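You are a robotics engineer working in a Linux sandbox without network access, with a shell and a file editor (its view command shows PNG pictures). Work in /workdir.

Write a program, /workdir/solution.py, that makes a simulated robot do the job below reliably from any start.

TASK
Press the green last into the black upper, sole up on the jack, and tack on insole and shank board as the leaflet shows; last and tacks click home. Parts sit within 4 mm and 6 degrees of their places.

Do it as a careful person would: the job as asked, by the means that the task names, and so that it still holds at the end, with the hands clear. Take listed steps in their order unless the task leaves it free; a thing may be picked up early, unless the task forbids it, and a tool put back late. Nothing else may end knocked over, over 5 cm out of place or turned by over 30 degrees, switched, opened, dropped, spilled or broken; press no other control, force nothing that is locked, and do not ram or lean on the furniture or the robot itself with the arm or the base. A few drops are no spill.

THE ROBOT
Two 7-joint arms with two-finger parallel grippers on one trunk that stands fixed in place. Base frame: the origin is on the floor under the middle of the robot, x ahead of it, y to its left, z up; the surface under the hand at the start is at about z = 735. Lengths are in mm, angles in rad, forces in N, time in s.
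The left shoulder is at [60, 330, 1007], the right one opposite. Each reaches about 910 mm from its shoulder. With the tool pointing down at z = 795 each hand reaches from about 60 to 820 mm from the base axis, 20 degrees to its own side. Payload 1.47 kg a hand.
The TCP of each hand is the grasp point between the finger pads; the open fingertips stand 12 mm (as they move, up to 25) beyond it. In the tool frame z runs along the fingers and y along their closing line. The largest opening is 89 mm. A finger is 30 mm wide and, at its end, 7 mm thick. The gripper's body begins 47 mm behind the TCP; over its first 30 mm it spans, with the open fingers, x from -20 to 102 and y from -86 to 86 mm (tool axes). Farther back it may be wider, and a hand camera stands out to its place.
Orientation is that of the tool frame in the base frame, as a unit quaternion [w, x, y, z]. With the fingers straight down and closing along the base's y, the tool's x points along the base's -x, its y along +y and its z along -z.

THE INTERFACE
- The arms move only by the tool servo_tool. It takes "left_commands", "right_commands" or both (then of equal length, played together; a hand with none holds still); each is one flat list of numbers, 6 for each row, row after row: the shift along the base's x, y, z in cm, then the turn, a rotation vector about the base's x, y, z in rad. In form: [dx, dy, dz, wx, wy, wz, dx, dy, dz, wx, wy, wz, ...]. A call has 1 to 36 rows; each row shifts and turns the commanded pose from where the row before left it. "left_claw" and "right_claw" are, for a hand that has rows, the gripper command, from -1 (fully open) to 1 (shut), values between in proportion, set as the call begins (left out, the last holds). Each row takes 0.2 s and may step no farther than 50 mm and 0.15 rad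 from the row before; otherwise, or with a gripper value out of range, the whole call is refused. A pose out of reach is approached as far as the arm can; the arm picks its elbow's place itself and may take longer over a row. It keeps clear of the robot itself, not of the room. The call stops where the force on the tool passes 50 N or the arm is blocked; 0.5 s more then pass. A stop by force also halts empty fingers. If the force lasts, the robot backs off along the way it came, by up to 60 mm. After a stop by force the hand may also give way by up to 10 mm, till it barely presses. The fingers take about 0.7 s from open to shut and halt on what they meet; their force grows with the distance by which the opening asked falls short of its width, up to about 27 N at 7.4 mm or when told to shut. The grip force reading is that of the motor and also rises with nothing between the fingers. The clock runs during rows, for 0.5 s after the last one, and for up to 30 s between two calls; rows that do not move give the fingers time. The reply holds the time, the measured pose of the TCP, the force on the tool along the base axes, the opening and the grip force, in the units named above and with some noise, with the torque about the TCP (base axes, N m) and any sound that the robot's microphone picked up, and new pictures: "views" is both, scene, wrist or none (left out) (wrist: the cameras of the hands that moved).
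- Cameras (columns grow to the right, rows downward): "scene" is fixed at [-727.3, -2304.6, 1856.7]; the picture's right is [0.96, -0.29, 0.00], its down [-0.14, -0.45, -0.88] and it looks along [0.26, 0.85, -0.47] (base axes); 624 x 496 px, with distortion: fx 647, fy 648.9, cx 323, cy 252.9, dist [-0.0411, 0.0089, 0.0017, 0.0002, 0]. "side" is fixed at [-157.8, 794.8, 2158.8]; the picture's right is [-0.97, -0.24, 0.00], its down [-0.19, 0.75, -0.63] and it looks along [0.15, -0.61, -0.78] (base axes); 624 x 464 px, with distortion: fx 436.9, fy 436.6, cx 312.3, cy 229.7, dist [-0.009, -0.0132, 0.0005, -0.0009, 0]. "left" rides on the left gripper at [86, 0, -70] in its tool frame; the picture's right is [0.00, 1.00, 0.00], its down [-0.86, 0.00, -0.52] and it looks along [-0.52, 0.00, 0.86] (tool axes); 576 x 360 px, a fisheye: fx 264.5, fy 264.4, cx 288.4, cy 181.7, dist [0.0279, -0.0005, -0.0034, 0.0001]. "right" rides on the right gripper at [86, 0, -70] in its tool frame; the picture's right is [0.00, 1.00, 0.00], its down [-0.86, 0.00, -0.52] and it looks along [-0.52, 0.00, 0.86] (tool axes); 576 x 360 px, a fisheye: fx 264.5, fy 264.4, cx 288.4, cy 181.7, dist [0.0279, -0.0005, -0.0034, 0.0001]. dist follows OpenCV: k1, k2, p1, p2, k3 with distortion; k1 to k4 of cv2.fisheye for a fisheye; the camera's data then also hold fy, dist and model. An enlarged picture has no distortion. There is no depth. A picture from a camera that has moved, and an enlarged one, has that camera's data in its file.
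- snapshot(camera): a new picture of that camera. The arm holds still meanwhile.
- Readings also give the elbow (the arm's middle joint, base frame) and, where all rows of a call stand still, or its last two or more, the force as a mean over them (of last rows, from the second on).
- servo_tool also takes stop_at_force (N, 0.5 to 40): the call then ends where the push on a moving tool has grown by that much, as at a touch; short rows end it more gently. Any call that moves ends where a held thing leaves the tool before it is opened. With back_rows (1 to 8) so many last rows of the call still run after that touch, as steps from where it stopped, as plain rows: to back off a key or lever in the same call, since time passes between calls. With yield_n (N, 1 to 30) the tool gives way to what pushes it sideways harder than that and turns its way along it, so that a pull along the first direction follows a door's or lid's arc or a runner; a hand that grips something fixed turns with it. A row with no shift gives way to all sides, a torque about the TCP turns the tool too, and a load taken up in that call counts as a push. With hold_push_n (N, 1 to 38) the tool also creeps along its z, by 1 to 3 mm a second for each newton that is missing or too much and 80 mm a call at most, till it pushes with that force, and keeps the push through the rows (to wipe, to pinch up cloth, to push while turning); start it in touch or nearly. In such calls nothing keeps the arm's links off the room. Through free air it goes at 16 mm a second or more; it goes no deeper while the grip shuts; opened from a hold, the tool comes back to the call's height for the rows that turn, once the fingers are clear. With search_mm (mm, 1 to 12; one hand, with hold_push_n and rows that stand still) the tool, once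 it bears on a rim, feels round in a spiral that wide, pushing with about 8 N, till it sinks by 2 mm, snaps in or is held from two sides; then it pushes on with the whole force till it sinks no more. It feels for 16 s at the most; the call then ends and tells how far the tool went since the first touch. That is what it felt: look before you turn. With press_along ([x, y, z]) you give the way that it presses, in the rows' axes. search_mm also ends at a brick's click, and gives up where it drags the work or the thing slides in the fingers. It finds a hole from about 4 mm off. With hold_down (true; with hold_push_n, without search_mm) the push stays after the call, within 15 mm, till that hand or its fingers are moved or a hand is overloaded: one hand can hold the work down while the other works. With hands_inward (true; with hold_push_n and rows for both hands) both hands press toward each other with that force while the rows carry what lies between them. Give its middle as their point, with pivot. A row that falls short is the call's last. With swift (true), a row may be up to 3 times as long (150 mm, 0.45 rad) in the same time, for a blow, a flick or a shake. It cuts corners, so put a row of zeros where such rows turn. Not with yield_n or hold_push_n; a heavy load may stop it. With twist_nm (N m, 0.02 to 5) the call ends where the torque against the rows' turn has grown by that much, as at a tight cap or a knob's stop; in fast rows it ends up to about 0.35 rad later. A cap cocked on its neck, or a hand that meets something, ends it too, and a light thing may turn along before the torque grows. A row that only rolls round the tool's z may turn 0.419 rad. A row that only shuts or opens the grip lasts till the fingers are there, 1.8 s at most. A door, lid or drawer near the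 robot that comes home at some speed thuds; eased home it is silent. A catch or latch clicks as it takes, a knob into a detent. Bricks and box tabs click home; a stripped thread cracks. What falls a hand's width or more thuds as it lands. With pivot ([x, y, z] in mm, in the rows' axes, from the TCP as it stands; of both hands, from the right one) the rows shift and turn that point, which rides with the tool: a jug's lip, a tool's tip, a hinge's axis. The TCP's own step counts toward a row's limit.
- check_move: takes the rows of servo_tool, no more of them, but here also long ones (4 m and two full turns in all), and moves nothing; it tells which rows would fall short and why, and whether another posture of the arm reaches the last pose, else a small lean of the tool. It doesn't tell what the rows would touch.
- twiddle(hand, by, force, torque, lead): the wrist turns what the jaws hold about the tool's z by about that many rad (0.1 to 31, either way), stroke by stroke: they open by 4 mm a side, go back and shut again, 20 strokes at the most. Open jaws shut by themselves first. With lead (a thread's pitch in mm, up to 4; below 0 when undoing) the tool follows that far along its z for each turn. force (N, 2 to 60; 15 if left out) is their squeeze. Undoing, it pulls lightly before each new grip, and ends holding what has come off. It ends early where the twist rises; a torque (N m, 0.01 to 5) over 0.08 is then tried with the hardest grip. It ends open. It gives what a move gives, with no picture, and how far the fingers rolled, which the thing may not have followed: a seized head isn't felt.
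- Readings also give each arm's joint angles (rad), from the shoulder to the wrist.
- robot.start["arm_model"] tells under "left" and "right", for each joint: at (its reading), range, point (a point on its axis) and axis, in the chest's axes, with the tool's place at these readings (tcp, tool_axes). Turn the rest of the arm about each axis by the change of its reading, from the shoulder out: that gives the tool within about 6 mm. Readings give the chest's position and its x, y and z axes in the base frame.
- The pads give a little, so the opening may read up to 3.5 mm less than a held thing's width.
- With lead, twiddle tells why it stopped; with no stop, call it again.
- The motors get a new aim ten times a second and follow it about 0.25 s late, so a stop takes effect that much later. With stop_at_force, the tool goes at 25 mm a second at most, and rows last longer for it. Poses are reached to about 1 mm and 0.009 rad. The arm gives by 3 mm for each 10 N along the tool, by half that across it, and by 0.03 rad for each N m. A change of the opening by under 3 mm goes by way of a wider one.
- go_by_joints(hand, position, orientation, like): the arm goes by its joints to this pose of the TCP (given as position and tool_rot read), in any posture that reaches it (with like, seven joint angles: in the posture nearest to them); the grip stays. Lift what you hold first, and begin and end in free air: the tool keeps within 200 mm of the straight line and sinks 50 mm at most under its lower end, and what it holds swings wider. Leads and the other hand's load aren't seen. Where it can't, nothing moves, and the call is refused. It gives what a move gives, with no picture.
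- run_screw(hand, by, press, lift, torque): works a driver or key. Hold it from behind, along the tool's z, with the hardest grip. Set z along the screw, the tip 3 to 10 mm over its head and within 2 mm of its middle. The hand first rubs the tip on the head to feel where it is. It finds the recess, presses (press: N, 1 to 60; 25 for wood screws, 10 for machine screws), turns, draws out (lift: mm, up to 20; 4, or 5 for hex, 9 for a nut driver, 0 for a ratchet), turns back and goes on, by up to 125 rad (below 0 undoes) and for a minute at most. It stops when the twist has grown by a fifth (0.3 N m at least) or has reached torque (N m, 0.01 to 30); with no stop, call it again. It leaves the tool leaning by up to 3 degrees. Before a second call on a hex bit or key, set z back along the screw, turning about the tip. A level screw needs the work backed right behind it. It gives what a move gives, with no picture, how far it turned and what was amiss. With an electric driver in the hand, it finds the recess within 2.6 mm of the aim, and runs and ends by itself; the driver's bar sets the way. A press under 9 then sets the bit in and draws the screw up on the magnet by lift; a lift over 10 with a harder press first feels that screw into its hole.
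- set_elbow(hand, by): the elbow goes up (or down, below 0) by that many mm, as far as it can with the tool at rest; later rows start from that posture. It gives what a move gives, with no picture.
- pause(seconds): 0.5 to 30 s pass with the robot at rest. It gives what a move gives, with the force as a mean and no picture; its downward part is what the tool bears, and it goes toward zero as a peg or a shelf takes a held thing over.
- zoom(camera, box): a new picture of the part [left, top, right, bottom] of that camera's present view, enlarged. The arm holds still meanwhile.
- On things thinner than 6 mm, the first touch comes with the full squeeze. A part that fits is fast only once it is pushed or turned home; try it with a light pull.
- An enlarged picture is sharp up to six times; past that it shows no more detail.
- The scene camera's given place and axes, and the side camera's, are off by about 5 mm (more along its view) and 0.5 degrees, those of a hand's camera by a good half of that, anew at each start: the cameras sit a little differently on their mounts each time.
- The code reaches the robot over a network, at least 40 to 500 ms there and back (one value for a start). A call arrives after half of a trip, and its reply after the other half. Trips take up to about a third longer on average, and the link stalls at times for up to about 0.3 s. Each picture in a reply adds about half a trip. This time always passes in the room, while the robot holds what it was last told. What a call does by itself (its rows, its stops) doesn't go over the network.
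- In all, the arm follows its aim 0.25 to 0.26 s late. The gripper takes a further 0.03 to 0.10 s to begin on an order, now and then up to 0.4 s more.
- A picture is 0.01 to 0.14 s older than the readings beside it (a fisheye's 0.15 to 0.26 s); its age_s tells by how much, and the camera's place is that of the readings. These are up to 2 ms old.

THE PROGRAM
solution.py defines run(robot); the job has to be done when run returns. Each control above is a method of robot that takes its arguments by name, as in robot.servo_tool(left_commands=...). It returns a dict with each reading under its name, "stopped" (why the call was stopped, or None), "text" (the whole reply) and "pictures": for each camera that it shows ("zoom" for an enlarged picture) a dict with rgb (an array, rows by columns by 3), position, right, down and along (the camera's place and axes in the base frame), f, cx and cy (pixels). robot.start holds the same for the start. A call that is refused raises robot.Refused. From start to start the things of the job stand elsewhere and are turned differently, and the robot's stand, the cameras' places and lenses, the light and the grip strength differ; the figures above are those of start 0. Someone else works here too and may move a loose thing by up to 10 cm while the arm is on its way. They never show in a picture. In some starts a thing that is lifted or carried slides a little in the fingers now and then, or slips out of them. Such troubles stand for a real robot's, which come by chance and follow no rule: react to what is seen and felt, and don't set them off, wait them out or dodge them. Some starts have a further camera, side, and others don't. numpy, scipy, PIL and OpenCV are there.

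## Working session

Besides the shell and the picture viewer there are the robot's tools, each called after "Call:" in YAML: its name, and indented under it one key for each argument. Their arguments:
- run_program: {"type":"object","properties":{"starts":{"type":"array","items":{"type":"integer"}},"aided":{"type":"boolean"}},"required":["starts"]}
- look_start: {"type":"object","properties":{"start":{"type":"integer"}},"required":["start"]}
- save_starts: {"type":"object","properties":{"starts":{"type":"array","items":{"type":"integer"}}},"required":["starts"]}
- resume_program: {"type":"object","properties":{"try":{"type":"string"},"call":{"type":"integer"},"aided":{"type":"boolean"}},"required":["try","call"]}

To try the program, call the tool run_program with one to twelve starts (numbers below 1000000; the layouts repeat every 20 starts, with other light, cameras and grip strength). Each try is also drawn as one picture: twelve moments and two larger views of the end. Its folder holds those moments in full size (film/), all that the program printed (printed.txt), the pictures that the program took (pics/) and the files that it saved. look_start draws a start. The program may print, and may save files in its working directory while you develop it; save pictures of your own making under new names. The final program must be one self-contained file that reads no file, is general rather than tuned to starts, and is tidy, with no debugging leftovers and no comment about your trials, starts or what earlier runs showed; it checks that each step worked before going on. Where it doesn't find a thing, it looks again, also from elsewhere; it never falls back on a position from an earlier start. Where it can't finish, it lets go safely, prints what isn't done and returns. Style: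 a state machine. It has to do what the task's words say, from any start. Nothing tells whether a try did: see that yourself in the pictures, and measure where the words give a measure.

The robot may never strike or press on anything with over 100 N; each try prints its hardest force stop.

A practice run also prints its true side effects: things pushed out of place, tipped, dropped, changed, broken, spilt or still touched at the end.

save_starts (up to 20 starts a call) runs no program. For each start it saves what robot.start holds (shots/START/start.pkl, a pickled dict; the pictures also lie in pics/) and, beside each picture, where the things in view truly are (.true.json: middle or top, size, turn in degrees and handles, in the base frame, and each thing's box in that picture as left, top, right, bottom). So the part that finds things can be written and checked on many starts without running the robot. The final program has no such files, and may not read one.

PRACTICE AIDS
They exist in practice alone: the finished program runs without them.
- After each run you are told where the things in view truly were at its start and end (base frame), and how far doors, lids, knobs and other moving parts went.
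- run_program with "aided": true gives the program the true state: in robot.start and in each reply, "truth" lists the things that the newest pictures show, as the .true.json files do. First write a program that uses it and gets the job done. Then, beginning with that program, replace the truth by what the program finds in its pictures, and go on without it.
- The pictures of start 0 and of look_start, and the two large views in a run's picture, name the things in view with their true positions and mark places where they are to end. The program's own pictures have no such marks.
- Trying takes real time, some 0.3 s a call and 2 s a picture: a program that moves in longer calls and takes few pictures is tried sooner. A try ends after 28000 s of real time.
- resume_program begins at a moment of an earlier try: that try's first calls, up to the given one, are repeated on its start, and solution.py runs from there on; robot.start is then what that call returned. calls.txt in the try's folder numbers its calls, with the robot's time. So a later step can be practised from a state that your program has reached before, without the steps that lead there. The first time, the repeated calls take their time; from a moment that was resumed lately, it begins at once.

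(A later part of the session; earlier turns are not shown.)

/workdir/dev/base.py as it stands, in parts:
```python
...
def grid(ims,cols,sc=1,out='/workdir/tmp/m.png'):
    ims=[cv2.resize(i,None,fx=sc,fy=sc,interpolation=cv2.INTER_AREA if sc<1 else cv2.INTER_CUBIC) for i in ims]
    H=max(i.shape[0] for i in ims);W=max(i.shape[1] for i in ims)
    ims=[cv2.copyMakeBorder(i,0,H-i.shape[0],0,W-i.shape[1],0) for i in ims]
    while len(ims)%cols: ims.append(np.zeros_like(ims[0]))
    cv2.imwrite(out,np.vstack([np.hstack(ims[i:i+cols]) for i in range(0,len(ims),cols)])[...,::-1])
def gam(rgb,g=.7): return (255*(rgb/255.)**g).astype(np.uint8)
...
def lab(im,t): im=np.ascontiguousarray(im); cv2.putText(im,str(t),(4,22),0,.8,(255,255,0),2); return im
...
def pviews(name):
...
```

Call:
run_program:
  starts: [412,413,414,415,416,417,418,419,420,421,422,428]

```text
start 412: the program ran to its end; ended at 916 s after 508 calls; force stops 0; side effects: none; picture: runs/050_start412/film.png
truly, at the start (base frame, mm): moulded upper middle [421.0, 197.0, 773.0], turned 0.0 degrees; punched insole middle [421.0, -92.0, 750.0], turned 0.0 degrees; shank board middle [366.0, -182.0, 750.0], turned 0.0 degrees; tack-holed last middle [356.0, 317.0, 777.0], turned -4.0 degrees; insole tack middle [236.0, -183.0, 741.0], turned -135.0 degrees; insole tack middle [254.0, -250.0, 741.0], turned 10.0 degrees; insole tack middle [500.0, -252.0, 741.0], turned -166.0 degrees; cork filler middle [435.0, -338.0, 751.0], turned 0.0 degrees; tack block middle [380.0, -250.0, 746.0], turned -90.0 degrees; tan lift middle [424.0, -425.0, 752.0], turned 0.0 degrees; dark lift middle [502.0, -425.0, 752.0], turned 0.0 degrees; steel shank strip middle [310.0, -338.0, 750.0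], turned 0.0 degrees; ribbed heel tip middle [348.0, -425.0, 753.0], turned -90.0 degrees; soling parts board middle [385.0, -440.0, 742.0], turned -90.0 degrees; insole rest middle [421.0, -127.0, 742.0], turned -90.0 degrees; chestnut lift middle [270.0, -425.0, 752.0], turned 0.0 degrees
truly, at the end (base frame, mm): moulded upper middle [410.0, 55.0, 820.0], turned 0.0 degrees; punched insole middle [411.0, 55.0, 861.0], turned 0.0 degrees; shank board middle [361.0, 55.0, 864.0], turned 0.0 degrees; tack-holed last middle [410.0, 55.0, 817.0], turned 0.0 degrees; insole tack middle [486.0, 55.0, 863.0], turned -45.0 degrees; insole tack middle [316.0, 55.0, 866.0], turned -3.0 degrees; insole tack middle [411.0, 55.0, 866.0], turned 178.0 degrees; ribbed heel tip middle [348.0, -425.0, 753.0], turned -90.0 degrees; steel shank strip middle [310.0, -338.0, 750.0], turned 0.0 degrees; tan lift middle [424.0, -425.0, 752.0], turned 0.0 degrees; cork filler middle [435.0, -338.0, 751.0], turned 0.0 degrees; chestnut lift middle [270.0, -425.0, 752.0], turned 0.0 degrees; soling parts board middle [385.0, -440.0, 742.0], turned -90.0 degrees; tack block middle [380.0, -250.0, 746.0], turned -90.0 degrees; dark lift middle [502.0, -425.0, 752.0], turned 0.0 degrees; left-foot leather outsole middle [385.0, -530.0, 751.0], turned 0.0 degrees
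done: clearing of the jack
done: upper
done: last
done: insole
done: shank board
done: waist tack
done: heel tack
DRIVE_TACK: the left arm was stopped on its way (stopped in row 15 (left hand): the held thing left the tool; the commanded pose is now the measured one)
DRIVE_TACK: the left arm was stopped on its way (stopped in row 21 (left hand): the held thing left the tool; the commanded pose is now the measured one)
done: toe tack
4 of 4 clicks heard, 3 tacks seen in their places

start 413: the program ran to its end; ended at 691 s after 414 calls; force stops 0; side effects: none; picture: runs/050_start413/film.png
truly, at the start (base frame, mm): moulded upper middle [413.0, 282.0, 773.0], turned 1.0 degrees; punched insole middle [409.0, 21.0, 750.0], turned 4.0 degrees; shank board middle [361.0, -72.0, 750.0], turned 4.0 degrees; tack-holed last middle [358.0, 407.0, 777.0], turned -2.0 degrees; insole tack middle [229.0, -108.0, 741.0], turned 99.0 degrees; insole tack middle [379.0, -142.0, 757.0], turned 91.0 degrees; insole tack middle [598.0, -73.0, 741.0], turned -168.0 degrees; tack block middle [379.0, -142.0, 746.0], turned -89.0 degrees; steel shank strip middle [310.0, -238.0, 750.0], turned 0.0 degrees; cork filler middle [435.0, -238.0, 751.0], turned 0.0 degrees; lasting leaflet middle [679.0, 214.0, 868.0], turned -86.0 degrees; ribbed heel tip middle [348.0, -325.0, 753.0], turned -90.0 degrees; insole rest middle [412.0, -13.0, 742.0], turned -86.0 degrees; tan lift middle [424.0, -325.0, 752.0], turned 0.0 degrees; chestnut lift middle [270.0, -325.0, 752.0], turned 0.0 degrees; soling parts board middle [385.0, -340.0, 742.0], turned -90.0 degrees
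truly, at the end (base frame, mm): moulded upper middle [408.0, 156.0, 820.0], turned 0.0 degrees; punched insole middle [409.0, 155.0, 861.0], turned 1.0 degrees; shank board middle [359.0, 155.0, 864.0], turned 1.0 degrees; tack-holed last middle [408.0, 155.0, 817.0], turned 0.0 degrees; insole tack middle [485.0, 156.0, 863.0], turned -179.0 degrees; insole tack middle [315.0, 155.0, 866.0], turned 72.0 degrees; insole tack middle [410.0, 156.0, 866.0], turned -179.0 degrees; ribbed heel tip middle [348.0, -325.0, 753.0], turned -90.0 degrees; left-foot leather outsole middle [385.0, -430.0, 751.0], turned 0.0 degrees; tan lift middle [424.0, -325.0, 752.0], turned 0.0 degrees; chestnut lift middle [270.0, -325.0, 752.0], turned 0.0 degrees; soling parts board middle [385.0, -340.0, 742.0], turned -90.0 degrees; steel shank strip middle [310.0, -238.0, 750.0], turned 0.0 degrees; dark lift middle [502.0, -325.0, 752.0], turned 0.0 degrees; cork filler middle [435.0, -238.0, 751.0], turned 0.0 degrees; star nut middle [575.0, -445.0, 744.0], turned 90.0 degrees
done: clearing of the jack
done: upper
done: last
done: insole
done: shank board
done: waist tack
done: heel tack
done: toe tack
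4 of 4 clicks heard, 3 tacks seen in their places

start 414: the program ran to its end; ended at 888 s after 469 calls; force stops 0; side effects: none; picture: runs/050_start414/film.png
truly, at the start (base frame, mm): moulded upper middle [444.0, 141.0, 773.0], turned 2.0 degrees; punched insole middle [407.0, -115.0, 750.0], turned 0.0 degrees; shank board middle [352.0, -204.0, 750.0], turned 0.0 degrees; tack-holed last middle [486.0, 262.0, 777.0], turned 1.0 degrees; insole tack middle [352.0, -287.0, 741.0], turned 23.0 degrees; insole tack middle [441.0, -302.0, 757.0], turned 96.0 degrees; insole tack middle [602.0, -183.0, 741.0], turned -35.0 degrees; tack block middle [441.0, -302.0, 746.0], turned -84.0 degrees; cork filler middle [485.0, -388.0, 751.0], turned 0.0 degrees; steel shank strip middle [360.0, -388.0, 750.0], turned 0.0 degrees; insole rest middle [407.0, -150.0, 742.0], turned -90.0 degrees; tan lift middle [474.0, -475.0, 752.0], turned 0.0 degrees; ribbed heel tip middle [398.0, -475.0, 753.0], turned -90.0 degrees; dark lift middle [552.0, -475.0, 752.0], turned 0.0 degrees; soling parts board middle [435.0, -490.0, 742.0], turned -90.0 degrees; chestnut lift middle [320.0, -475.0, 752.0], turned 0.0 degrees
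truly, at the end (base frame, mm): moulded upper middle [460.0, 6.0, 821.0], turned 0.0 degrees; punched insole middle [461.0, 6.0, 861.0], turned 0.0 degrees; shank board middle [411.0, 5.0, 864.0], turned 0.0 degrees; tack-holed last middle [460.0, 6.0, 817.0], turned 0.0 degrees; insole tack middle [461.0, 6.0, 866.0], turned -176.0 degrees; insole tack middle [366.0, 6.0, 866.0], turned 77.0 degrees; insole tack middle [536.0, 6.0, 863.0], turned 179.0 degrees; steel shank strip middle [360.0, -388.0, 750.0], turned 0.0 degrees; ribbed heel tip middle [398.0, -475.0, 753.0], turned -90.0 degrees; chestnut lift middle [320.0, -475.0, 752.0], turned 0.0 degrees; cork filler middle [485.0, -388.0, 751.0], turned 0.0 degrees; tack block middle [441.0, -302.0, 746.0], turned -84.0 degrees; tan lift middle [474.0, -475.0, 752.0], turned 0.0 degrees; soling parts board middle [435.0, -490.0, 742.0], turned -90.0 degrees; left-foot leather outsole middle [435.0, -580.0, 751.0], turned 0.0 degrees; dark lift middle [552.0, -475.0, 752.0], turned 0.0 degrees
done: clearing of the jack
PICK_SHOE: the upper has been moved
done: upper
done: last
done: insole
done: shank board
done: waist tack
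done: heel tack
done: toe tack
4 of 4 clicks heard, 3 tacks seen in their places

start 415: the program ran to its end; ended at 1289 s after 700 calls; force stops 0; side effects: none; picture: runs/050_start415/film.png
truly, at the start (base frame, mm): moulded upper middle [523.0, 190.0, 773.0], turned 4.0 degrees; punched insole middle [450.0, -80.0, 750.0], turned 0.0 degrees; shank board middle [395.0, -170.0, 750.0], turned 0.0 degrees; tack-holed last middle [454.0, 316.0, 777.0], turned -2.0 degrees; insole tack middle [312.0, 15.0, 747.0], turned -101.0 degrees; insole tack middle [318.0, -227.0, 741.0], turned 94.0 degrees; insole tack middle [634.0, -212.0, 741.0], turned 85.0 degrees; tack block middle [430.0, -250.0, 746.0], turned -90.0 degrees; insole rest middle [450.0, -115.0, 742.0], turned -90.0 degrees; cork filler middle [485.0, -338.0, 751.0], turned 0.0 degrees; steel shank strip middle [360.0, -338.0, 750.0], turned 0.0 degrees; ribbed heel tip middle [398.0, -425.0, 753.0], turned -90.0 degrees; tan lift middle [474.0, -425.0, 752.0], turned 0.0 degrees; chestnut lift middle [320.0, -425.0, 752.0], turned 0.0 degrees; soling parts board middle [435.0, -440.0, 742.0], turned -90.0 degrees; dark lift middle [552.0, -425.0, 752.0], turned 0.0 degrees
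truly, at the end (base frame, mm): moulded upper middle [459.0, 54.0, 820.0], turned -1.0 degrees; punched insole middle [460.0, 54.0, 861.0], turned -1.0 degrees; shank board middle [410.0, 55.0, 864.0], turned 0.0 degrees; tack-holed last middle [459.0, 54.0, 817.0], turned 0.0 degrees; insole tack middle [535.0, 54.0, 863.0], turned 135.0 degrees; insole tack middle [365.0, 55.0, 866.0], turned -99.0 degrees; insole tack middle [460.0, 54.0, 866.0], turned -179.0 degrees; steel shank strip middle [360.0, -338.0, 750.0], turned 0.0 degrees; ribbed heel tip middle [398.0, -425.0, 753.0], turned -90.0 degrees; chestnut lift middle [320.0, -425.0, 752.0], turned 0.0 degrees; tan lift middle [474.0, -425.0, 752.0], turned 0.0 degrees; soling parts board middle [435.0, -440.0, 742.0], turned -90.0 degrees; cork filler middle [485.0, -338.0, 751.0], turned 0.0 degrees; tack block middle [430.0, -250.0, 746.0], turned -90.0 degrees; left-foot leather outsole middle [435.0, -530.0, 751.0], turned 0.0 degrees; dark lift middle [552.0, -425.0, 752.0], turned 0.0 degrees
done: clearing of the jack
PICK_SHOE: the left arm did not get where it should (stopped in row 7 (left hand): the held thing left the tool; the commanded pose is now the measured one)
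done: upper
TURN_SHOE: the left arm was stopped on its way (stopped in row 11 (left hand): the held thing left the tool; the commanded pose is now the measured one)
done: last
done: insole
PICK_SHEET: the right arm did not get where it should (stopped in row 7 (right hand): the held thing left the tool; the commanded pose is now the measured one)
PICK_SHEET: the right arm did not get where it should (stopped in row 7 (right hand): the held thing left the tool; the commanded pose is now the measured one)
PICK_SHEET: the right arm did not get where it should (stopped in row 7 (right hand): the held thing left the tool; the commanded pose is now the measured one)
done: shank board
done: waist tack
DRIVE_TACK: the right arm was stopped on its way (stopped in row 1 (right hand): the held thing left the tool; the commanded pose is now the measured one)
done: heel tack
done: toe tack
4 of 4 clicks heard, 3 tacks seen in their places

start 416: the program ran to its end; ended at 1236 s after 744 calls; force stops 0; side effects: none; picture: runs/050_start416/film.png
truly, at the start (base frame, mm): moulded upper middle [424.0, 250.0, 773.0], turned 1.0 degrees; punched insole middle [393.0, -25.0, 750.0], turned 0.0 degrees; shank board middle [339.0, -115.0, 750.0], turned 0.0 degrees; tack-holed last middle [386.0, 362.0, 777.0], turned 1.0 degrees; insole tack middle [337.0, -187.0, 741.0], turned 91.0 degrees; insole tack middle [385.0, -213.0, 757.0], turned 91.0 degrees; insole tack middle [514.0, -200.0, 741.0], turned -70.0 degrees; tack block middle [385.0, -213.0, 746.0], turned -89.0 degrees; cork filler middle [435.0, -288.0, 751.0], turned 0.0 degrees; insole rest middle [393.0, -60.0, 742.0], turned -90.0 degrees; steel shank strip middle [310.0, -288.0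, 750.0], turned 0.0 degrees; tan lift middle [424.0, -375.0, 752.0], turned 0.0 degrees; ribbed heel tip middle [348.0, -375.0, 753.0], turned -90.0 degrees; dark lift middle [502.0, -375.0, 752.0], turned 0.0 degrees; soling parts board middle [385.0, -390.0, 742.0], turned -90.0 degrees; chestnut lift middle [270.0, -375.0, 752.0], turned 0.0 degrees
truly, at the end (base frame, mm): moulded upper middle [409.0, 105.0, 820.0], turned 0.0 degrees; punched insole middle [410.0, 105.0, 861.0], turned -1.0 degrees; shank board middle [360.0, 106.0, 864.0], turned -1.0 degrees; tack-holed last middle [409.0, 105.0, 817.0], turned 0.0 degrees; insole tack middle [460.0, -251.0, 747.0], turned 36.0 degrees; insole tack middle [316.0, 106.0, 866.0], turned 72.0 degrees; insole tack middle [411.0, 105.0, 866.0], turned 0.0 degrees; ribbed heel tip middle [348.0, -375.0, 753.0], turned -90.0 degrees; tan lift middle [424.0, -375.0, 752.0], turned 0.0 degrees; chestnut lift middle [270.0, -375.0, 752.0], turned 0.0 degrees; soling parts board middle [385.0, -390.0, 742.0], turned -90.0 degrees; left-foot leather outsole middle [385.0, -480.0, 751.0], turned 0.0 degrees; steel shank strip middle [310.0, -288.0, 750.0], turned 0.0 degrees; cork filler middle [435.0, -288.0, 751.0], turned 0.0 degrees; dark lift middle [502.0, -375.0, 752.0], turned 0.0 degrees; tack block middle [385.0, -213.0, 746.0], turned -89.0 degrees
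done: clearing of the jack
done: upper
done: last
CHECK_SHEET: the insole lies 2.7 mm off
PICK_SHEET: the right arm did not get where it should (stopped in row 1 (right hand): the held thing left the tool; the commanded pose is now the measured one)
done: insole
done: shank board
done: waist tack
done: heel tack
DRIVE_TACK: the right arm was stopped on its way (stopped in row 2 (right hand): the held thing left the tool; the commanded pose is now the measured one)
PICK_TACK: the fingers cannot get at the tack
PICK_TACK: the fingers cannot get at the tack
PICK_TACK: the fingers cannot get at the tack
PICK_TACK: the fingers cannot get at the tack
PICK_TACK: the fingers cannot get at the tack
PICK_TACK: the fingers cannot get at the tack
PICK_TACK: the fingers cannot get at the tack
PICK_TACK: the fingers cannot get at the tack
PICK_TACK: the fingers cannot get at the tack
not done: toe tack

start 417: the program ran to its end; ended at 765 s after 432 calls; force stops 0; side effects: none; picture: runs/050_start417/film.png
truly, at the start (base frame, mm): moulded upper middle [347.0, 342.0, 773.0], turned 0.0 degrees; punched insole middle [421.0, 61.0, 750.0], turned 0.0 degrees; shank board middle [367.0, -29.0, 750.0], turned 0.0 degrees; tack-holed last middle [380.0, 472.0, 777.0], turned 0.0 degrees; insole tack middle [241.0, -77.0, 741.0], turned 65.0 degrees; insole tack middle [375.0, -93.0, 757.0], turned 90.0 degrees; insole tack middle [481.0, -103.0, 741.0], turned -162.0 degrees; tack block middle [375.0, -93.0, 746.0], turned -90.0 degrees; cork filler middle [435.0, -188.0, 751.0], turned 0.0 degrees; steel shank strip middle [310.0, -188.0, 750.0], turned 0.0 degrees; insole rest middle [421.0, 26.0, 742.0], turned -90.0 degrees; ribbed heel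 tip middle [348.0, -275.0, 753.0], turned -90.0 degrees; tan lift middle [424.0, -275.0, 752.0], turned 0.0 degrees; chestnut lift middle [270.0, -275.0, 752.0], turned 0.0 degrees; dark lift middle [502.0, -275.0, 752.0], turned 0.0 degrees; soling parts board middle [385.0, -290.0, 742.0], turned -90.0 degrees
truly, at the end (base frame, mm): moulded upper middle [408.0, 206.0, 820.0], turned 0.0 degrees; punched insole middle [409.0, 206.0, 861.0], turned 0.0 degrees; shank board middle [359.0, 206.0, 864.0], turned 0.0 degrees; tack-holed last middle [408.0, 206.0, 817.0], turned 0.0 degrees; insole tack middle [485.0, 206.0, 863.0], turned 179.0 degrees; insole tack middle [315.0, 205.0, 866.0], turned 70.0 degrees; insole tack middle [410.0, 206.0, 866.0], turned -179.0 degrees; left-foot leather outsole middle [385.0, -380.0, 751.0], turned 0.0 degrees; ribbed heel tip middle [348.0, -275.0, 753.0], turned -90.0 degrees; tan lift middle [424.0, -275.0, 752.0], turned 0.0 degrees; soling parts board middle [385.0, -290.0, 742.0], turned -90.0 degrees; chestnut lift middle [270.0, -275.0, 752.0], turned 0.0 degrees; dark lift middle [502.0, -275.0, 752.0], turned 0.0 degrees; steel shank strip middle [310.0, -188.0, 750.0], turned 0.0 degrees; cork filler middle [435.0, -188.0, 751.0], turned 0.0 degrees; star nut middle [575.0, -395.0, 744.0], turned 90.0 degrees
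done: clearing of the jack
done: upper
done: last
done: insole
done: shank board
done: waist tack
done: heel tack
done: toe tack
4 of 4 clicks heard, 3 tacks seen in their places

start 418: the program ran to its end; ended at 995 s after 502 calls; force stops 0; side effects: none; picture: runs/050_start418/film.png
truly, at the start (base frame, mm): moulded upper middle [554.0, 188.0, 773.0], turned -1.0 degrees; punched insole middle [558.0, -63.0, 750.0], turned 0.0 degrees; shank board middle [503.0, -153.0, 750.0], turned 0.0 degrees; tack-holed last middle [573.0, 313.0, 777.0], turned 1.0 degrees; insole tack middle [415.0, -255.0, 741.0], turned 150.0 degrees; insole tack middle [591.0, -283.0, 741.0], turned 136.0 degrees; insole tack middle [648.0, -216.0, 741.0], turned 128.0 degrees; steel shank strip middle [460.0, -338.0, 750.0], turned 0.0 degrees; tack block middle [531.0, -253.0, 746.0], turned -90.0 degrees; chestnut lift middle [420.0, -425.0, 752.0], turned 0.0 degrees; ribbed heel tip middle [498.0, -425.0, 753.0], turned -90.0 degrees; cork filler middle [585.0, -338.0, 751.0], turned 0.0 degrees; insole rest middle [558.0, -98.0, 742.0], turned -90.0 degrees; tan lift middle [574.0, -425.0, 752.0], turned 0.0 degrees; soling parts board middle [535.0, -440.0, 742.0], turned -90.0 degrees
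truly, at the end (base frame, mm): moulded upper middle [580.0, 262.0, 769.0], turned -12.0 degrees; punched insole middle [558.0, -63.0, 750.0], turned 0.0 degrees; shank board middle [503.0, -153.0, 750.0], turned 0.0 degrees; tack-holed last middle [575.0, 346.0, 777.0], turned -4.0 degrees; insole tack middle [415.0, -255.0, 741.0], turned 150.0 degrees; insole tack middle [591.0, -283.0, 741.0], turned 136.0 degrees; insole tack middle [648.0, -216.0, 741.0], turned 128.0 degrees; chestnut lift middle [420.0, -425.0, 752.0], turned 0.0 degrees; steel shank strip middle [460.0, -338.0, 750.0], turned 0.0 degrees; ribbed heel tip middle [498.0, -425.0, 753.0], turned -90.0 degrees; soling parts board middle [535.0, -440.0, 742.0], turned -90.0 degrees; tack block middle [531.0, -253.0, 746.0], turned -90.0 degrees; tan lift middle [574.0, -425.0, 752.0], turned 0.0 degrees; cork filler middle [585.0, -338.0, 751.0], turned 0.0 degrees; left-foot leather outsole middle [535.0, -529.0, 751.0], turned 0.0 degrees; dark lift middle [652.0, -425.0, 752.0], turned 0.0 degrees
done: clearing of the jack
TURN_SHOE: the left arm was stopped on its way (stopped in row 18 (left hand): the held thing left the tool; the commanded pose is now the measured one)
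PICK_SHOE: the left arm did not get where it should (stopped in row 7 (left hand): the held thing left the tool; the commanded pose is now the measured one)
PICK_SHOE: the upper is not where it was seen
PICK_SHOE: the fingers cannot get at the upper
PICK_SHOE: the fingers cannot get at the upper
PICK_SHOE: the upper is not where it was seen
PICK_SHOE: the fingers cannot get at the upper
PICK_SHOE: the fingers cannot get at the upper
PICK_SHOE: the fingers cannot get at the upper
PICK_SHOE: the fingers cannot get at the upper
PICK_SHOE: the fingers cannot get at the upper
not done: upper, last, insole, shank board, waist tack, heel tack, toe tack

start 419: the program ran to its end; ended at 750 s after 469 calls; force stops 0; side effects: none; picture: runs/050_start419/film.png
truly, at the start (base frame, mm): moulded upper middle [404.0, 241.0, 773.0], turned 3.0 degrees; punched insole middle [400.0, -30.0, 750.0], turned 0.0 degrees; shank board middle [345.0, -120.0, 750.0], turned 0.0 degrees; tack-holed last middle [364.0, 371.0, 777.0], turned -4.0 degrees; insole tack middle [284.0, 57.0, 753.0], turned 158.0 degrees; insole tack middle [342.0, -229.0, 741.0], turned 4.0 degrees; insole tack middle [597.0, -130.0, 741.0], turned -102.0 degrees; tack block middle [343.0, -192.0, 746.0], turned -89.0 degrees; cork filler middle [435.0, -288.0, 751.0], turned 0.0 degrees; insole rest middle [400.0, -65.0, 742.0], turned -90.0 degrees; steel shank strip middle [310.0, -288.0, 750.0], turned 0.0 degrees; tan lift middle [424.0, -375.0, 752.0], turned 0.0 degrees; ribbed heel tip middle [348.0, -375.0, 753.0], turned -90.0 degrees; dark lift middle [502.0, -375.0, 752.0], turned 0.0 degrees; soling parts board middle [385.0, -390.0, 742.0], turned -90.0 degrees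; chestnut lift middle [270.0, -375.0, 752.0], turned 0.0 degrees
truly, at the end (base frame, mm): moulded upper middle [409.0, 105.0, 820.0], turned 0.0 degrees; punched insole middle [410.0, 105.0, 861.0], turned 1.0 degrees; shank board middle [360.0, 105.0, 864.0], turned 1.0 degrees; tack-holed last middle [409.0, 105.0, 817.0], turned 1.0 degrees; insole tack middle [410.0, 105.0, 866.0], turned -117.0 degrees; insole tack middle [485.0, 106.0, 863.0], turned -156.0 degrees; insole tack middle [315.0, 104.0, 866.0], turned -178.0 degrees; ribbed heel tip middle [348.0, -375.0, 753.0], turned -90.0 degrees; tan lift middle [424.0, -375.0, 752.0], turned 0.0 degrees; chestnut lift middle [270.0, -375.0, 752.0], turned 0.0 degrees; soling parts board middle [385.0, -390.0, 742.0], turned -90.0 degrees; left-foot leather outsole middle [385.0, -480.0, 751.0], turned 0.0 degrees; steel shank strip middle [310.0, -288.0, 750.0], turned 0.0 degrees; cork filler middle [435.0, -288.0, 751.0], turned 0.0 degrees; dark lift middle [502.0, -375.0, 752.0], turned 0.0 degrees; tack block middle [343.0, -192.0, 746.0], turned -89.0 degrees
done: clearing of the jack
done: upper
done: last
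done: insole
done: shank board
done: waist tack
done: heel tack
done: toe tack
4 of 4 clicks heard, 3 tacks seen in their places

start 420: the program ran to its end; ended at 1261 s after 778 calls; force stops 0; side effects: wl tack1 on the floor; picture: runs/050_start420/film.png
truly, at the start (base frame, mm): moulded upper middle [683.0, 230.0, 773.0], turned 2.0 degrees; punched insole middle [619.0, -32.0, 750.0], turned -1.0 degrees; shank board middle [563.0, -120.0, 750.0], turned -1.0 degrees; tack-holed last middle [660.0, 357.0, 777.0], turned 0.0 degrees; insole tack middle [499.0, 73.0, 741.0], turned 143.0 degrees; insole tack middle [505.0, -193.0, 741.0], turned -67.0 degrees; insole tack middle [748.0, -184.0, 741.0], turned 106.0 degrees; steel shank strip middle [560.0, -288.0, 750.0], turned 0.0 degrees; tack block middle [630.0, -200.0, 746.0], turned -90.0 degrees; insole rest middle [618.0, -66.0, 742.0], turned -91.0 degrees; chestnut lift middle [520.0, -375.0, 752.0], turned 0.0 degrees; ribbed heel tip middle [598.0, -375.0, 753.0], turned -90.0 degrees; cork filler middle [685.0, -288.0, 751.0], turned 0.0 degrees; soling parts board middle [635.0, -390.0, 742.0], turned -90.0 degrees; tan lift middle [674.0, -375.0, 752.0], turned 0.0 degrees
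truly, at the end (base frame, mm): moulded upper middle [660.0, 105.0, 820.0], turned 0.0 degrees; punched insole middle [660.0, 105.0, 861.0], turned -1.0 degrees; shank board middle [611.0, 105.0, 864.0], turned -1.0 degrees; tack-holed last middle [660.0, 105.0, 817.0], turned 0.0 degrees; insole tack middle [128.0, 668.0, 16.0], turned 53.0 degrees; insole tack middle [661.0, 105.0, 866.0], turned 0.0 degrees; insole tack middle [566.0, 106.0, 866.0], turned -174.0 degrees; chestnut lift middle [520.0, -375.0, 752.0], turned 0.0 degrees; steel shank strip middle [560.0, -288.0, 750.0], turned 0.0 degrees; ribbed heel tip middle [598.0, -375.0, 753.0], turned -90.0 degrees; soling parts board middle [635.0, -390.0, 742.0], turned -90.0 degrees; left-foot leather outsole middle [635.0, -479.0, 751.0], turned 0.0 degrees; tan lift middle [674.0, -375.0, 752.0], turned 0.0 degrees
done: clearing of the jack
done: upper
done: last
done: insole
done: shank board
MOVE_TACK: the left arm did not get where it should (stopped in row 2 (left hand): the held thing left the tool; the commanded pose is now the measured one)
done: waist tack
DRIVE_TACK: the right arm was stopped on its way (stopped in row 20 (right hand): the held thing left the tool; the commanded pose is now the measured one)
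MOVE_TACK: the right arm was stopped on its way (stopped in row 27 (right hand): the held thing left the tool; the commanded pose is now the measured one)
PICK_TACK: the fingers cannot get at the tack
done: heel tack
FIND_TACK: no loose tack is in sight
FIND_TACK: no loose tack is in sight
FIND_TACK: no loose tack is in sight
FIND_TACK: no loose tack is in sight
FIND_TACK: no loose tack is in sight
FIND_TACK: no loose tack is in sight
FIND_TACK: no loose tack is in sight
FIND_TACK: no loose tack is in sight
FIND_TACK: no loose tack is in sight
FIND_TACK: no loose tack is in sight
FIND_TACK: no loose tack is in sight
not done: toe tack

start 421: the program ran to its end; ended at 800 s after 459 calls; force stops 0; side effects: none; picture: runs/050_start421/film.png
truly, at the start (base frame, mm): moulded upper middle [517.0, 186.0, 773.0], turned -1.0 degrees; punched insole middle [534.0, -76.0, 750.0], turned 0.0 degrees; shank board middle [479.0, -165.0, 750.0], turned 0.0 degrees; tack-holed last middle [523.0, 304.0, 777.0], turned 1.0 degrees; insole tack middle [478.0, -221.0, 741.0], turned 97.0 degrees; insole tack middle [536.0, -217.0, 741.0], turned 73.0 degrees; insole tack middle [664.0, -244.0, 741.0], turned 124.0 degrees; tack block middle [530.0, -250.0, 746.0], turned -90.0 degrees; steel shank strip middle [460.0, -338.0, 750.0], turned 0.0 degrees; insole rest middle [534.0, -110.0, 742.0], turned -90.0 degrees; cork filler middle [585.0, -338.0, 751.0], turned 0.0 degrees; chestnut lift middle [420.0, -425.0, 752.0], turned 0.0 degrees; ribbed heel tip middle [498.0, -425.0, 753.0], turned -90.0 degrees; tan lift middle [574.0, -425.0, 752.0], turned 0.0 degrees; soling parts board middle [535.0, -440.0, 742.0], turned -90.0 degrees
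truly, at the end (base frame, mm): moulded upper middle [560.0, 56.0, 820.0], turned 0.0 degrees; punched insole middle [561.0, 56.0, 861.0], turned 0.0 degrees; shank board middle [512.0, 56.0, 864.0], turned 0.0 degrees; tack-holed last middle [560.0, 56.0, 817.0], turned 0.0 degrees; insole tack middle [561.0, 56.0, 866.0], turned 154.0 degrees; insole tack middle [466.0, 55.0, 866.0], turned 171.0 degrees; insole tack middle [636.0, 56.0, 863.0], turned -179.0 degrees; chestnut lift middle [420.0, -425.0, 752.0], turned 0.0 degrees; steel shank strip middle [460.0, -338.0, 750.0], turned 0.0 degrees; ribbed heel tip middle [498.0, -425.0, 753.0], turned -90.0 degrees; soling parts board middle [535.0, -440.0, 742.0], turned -90.0 degrees; tan lift middle [574.0, -425.0, 752.0], turned 0.0 degrees; tack block middle [530.0, -250.0, 746.0], turned -90.0 degrees; cork filler middle [585.0, -338.0, 751.0], turned 0.0 degrees; left-foot leather outsole middle [535.0, -529.0, 751.0], turned 0.0 degrees; dark lift middle [652.0, -425.0, 752.0], turned 0.0 degrees
done: clearing of the jack
done: upper
done: last
done: insole
done: shank board
done: waist tack
done: heel tack
done: toe tack
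4 of 4 clicks heard, 3 tacks seen in their places

start 422: the program ran to its end; ended at 896 s after 506 calls; force stops 0; side effects: none; picture: runs/050_start422/film.png
truly, at the start (base frame, mm): moulded upper middle [373.0, 288.0, 773.0], turned 1.0 degrees; punched insole middle [400.0, 20.0, 750.0], turned 0.0 degrees; shank board middle [345.0, -70.0, 750.0], turned 0.0 degrees; tack-holed last middle [454.0, 409.0, 777.0], turned 2.0 degrees; insole tack middle [282.0, -153.0, 741.0], turned 97.0 degrees; insole tack middle [369.0, -120.0, 741.0], turned 126.0 degrees; insole tack middle [530.0, -155.0, 741.0], turned 175.0 degrees; cork filler middle [435.0, -238.0, 751.0], turned 0.0 degrees; tack block middle [380.0, -150.0, 746.0], turned -90.0 degrees; steel shank strip middle [310.0, -238.0, 750.0], turned 0.0 degrees; tan lift middle [424.0, -325.0, 752.0], turned 0.0 degrees; ribbed heel tip middle [348.0, -325.0, 753.0], turned -90.0 degrees; dark lift middle [502.0, -325.0, 752.0], turned 0.0 degrees; soling parts board middle [385.0, -340.0, 742.0], turned -90.0 degrees; insole rest middle [400.0, -15.0, 742.0], turned -90.0 degrees; chestnut lift middle [270.0, -325.0, 752.0], turned 0.0 degrees
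truly, at the end (base frame, mm): moulded upper middle [409.0, 156.0, 820.0], turned 1.0 degrees; punched insole middle [410.0, 156.0, 861.0], turned 0.0 degrees; shank board middle [361.0, 156.0, 864.0], turned 0.0 degrees; tack-holed last middle [409.0, 156.0, 817.0], turned 0.0 degrees; insole tack middle [486.0, 156.0, 863.0], turned -10.0 degrees; insole tack middle [316.0, 155.0, 866.0], turned 173.0 degrees; insole tack middle [411.0, 156.0, 866.0], turned -173.0 degrees; ribbed heel tip middle [348.0, -325.0, 753.0], turned -90.0 degrees; left-foot leather outsole middle [385.0, -430.0, 751.0], turned 0.0 degrees; tan lift middle [424.0, -325.0, 752.0], turned 0.0 degrees; chestnut lift middle [270.0, -325.0, 752.0], turned 0.0 degrees; soling parts board middle [385.0, -340.0, 742.0], turned -90.0 degrees; steel shank strip middle [310.0, -238.0, 750.0], turned 0.0 degrees; dark lift middle [502.0, -325.0, 752.0], turned 0.0 degrees; cork filler middle [435.0, -238.0, 751.0], turned 0.0 degrees; star nut middle [575.0, -445.0, 744.0], turned 90.0 degrees
done: clearing of the jack
done: upper
TURN_SHOE: the left arm was stopped on its way (stopped in row 10 (left hand): the held thing left the tool; the commanded pose is now the measured one)
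done: last
done: insole
done: shank board
done: waist tack
done: heel tack
done: toe tack
4 of 4 clicks heard, 3 tacks seen in their places

start 428: the program ran to its end; ended at 853 s after 456 calls; force stops 0; side effects: none; picture: runs/050_start428/film.png
truly, at the start (base frame, mm): moulded upper middle [355.0, 344.0, 773.0], turned 1.0 degrees; punched insole middle [417.0, 56.0, 750.0], turned 1.0 degrees; shank board middle [364.0, -35.0, 750.0], turned 1.0 degrees; tack-holed last middle [389.0, 461.0, 777.0], turned -2.0 degrees; insole tack middle [245.0, -25.0, 741.0], turned 165.0 degrees; insole tack middle [407.0, -104.0, 757.0], turned 92.0 degrees; insole tack middle [594.0, -104.0, 741.0], turned -119.0 degrees; tack block middle [407.0, -104.0, 746.0], turned -88.0 degrees; cork filler middle [435.0, -188.0, 751.0], turned 0.0 degrees; insole rest middle [417.0, 22.0, 742.0], turned -89.0 degrees; steel shank strip middle [310.0, -188.0, 750.0], turned 0.0 degrees; tan lift middle [424.0, -275.0, 752.0], turned 0.0 degrees; dark lift middle [502.0, -275.0, 752.0], turned 0.0 degrees; ribbed heel tip middle [348.0, -275.0, 753.0], turned -90.0 degrees; soling parts board middle [385.0, -290.0, 742.0], turned -90.0 degrees; chestnut lift middle [270.0, -275.0, 752.0], turned 0.0 degrees
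truly, at the end (base frame, mm): moulded upper middle [409.0, 206.0, 820.0], turned 0.0 degrees; punched insole middle [410.0, 206.0, 861.0], turned 0.0 degrees; shank board middle [360.0, 206.0, 864.0], turned 1.0 degrees; tack-holed last middle [409.0, 206.0, 817.0], turned 1.0 degrees; insole tack middle [485.0, 207.0, 863.0], turned 179.0 degrees; insole tack middle [315.0, 205.0, 866.0], turned 72.0 degrees; insole tack middle [410.0, 206.0, 866.0], turned 179.0 degrees; left-foot leather outsole middle [385.0, -380.0, 751.0], turned 0.0 degrees; ribbed heel tip middle [348.0, -275.0, 753.0], turned -90.0 degrees; tan lift middle [424.0, -275.0, 752.0], turned 0.0 degrees; soling parts board middle [385.0, -290.0, 742.0], turned -90.0 degrees; chestnut lift middle [270.0, -275.0, 752.0], turned 0.0 degrees; dark lift middle [502.0, -275.0, 752.0], turned 0.0 degrees; steel shank strip middle [310.0, -188.0, 750.0], turned 0.0 degrees; cork filler middle [435.0, -188.0, 751.0], turned 0.0 degrees; star nut middle [575.0, -395.0, 744.0], turned 90.0 degrees
done: clearing of the jack
PICK_SHOE: the upper has been moved
done: upper
done: last
done: insole
done: shank board
done: waist tack
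done: heel tack
done: toe tack
4 of 4 clicks heard, 3 tacks seen in their places
```

```bash
cd /workdir && cat dev/pv.py && for s in 416 418 420; do grep -c "" runs/050_start$s/calls.txt; done; cat > tmp/v3.py <<'E'
exec(open('/workdir/dev/base.py').read())
ims=[]
for s,k in ((416,4),(418,4)):
    V=pviews('050_start%d'%s); N=sorted(n for n in V if isinstance(n,int))[-k:]
    ims+=[lab(cv2.resize(gam(V[n].rgb),(480,480)),'%d:%d'%(s,n)) for n in N]
V=pviews('050_start420'); N=sorted(n for n in V if isinstance(n,int))
ims+=[lab(cv2.resize(gam(V[n].rgb),(480,480)),'%d:%d'%(420,n)) for n in N[:3]+[N[4]]]
grid(ims,4,1)
E
python tmp/v3.py
```

```text
# pv.py RUN_startN a b cols scale : the program's own pictures (final builds)
exec(open('/workdir/dev/base.py').read())
d='/workdir/runs/'+sys.argv[1]; a,b,cols=map(int,sys.argv[2:5])
calls=[l.split() for l in open(d+'/calls.txt')]; Zc=[c for c in calls if c[3]=='zoom']
F=sorted(glob.glob(d+'/pics/*zoom*.png')); ims=[]
for c,f in zip(Zc,F):
    if a<=int(c[0])<=b:
        j=json.load(open(f[:-3]+'json')); im=cv2.resize(cv2.imread(f)[...,::-1],None,fx=float(sys.argv[5]),fy=float(sys.argv[5]),interpolation=cv2.INTER_AREA)
        ims.append(lab(gam(im),c[0])); print(c[0],c[1],np.round(j['position']),np.round(j['along'],1),end=' | ')
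grid(ims,cols)
744
502
778
```

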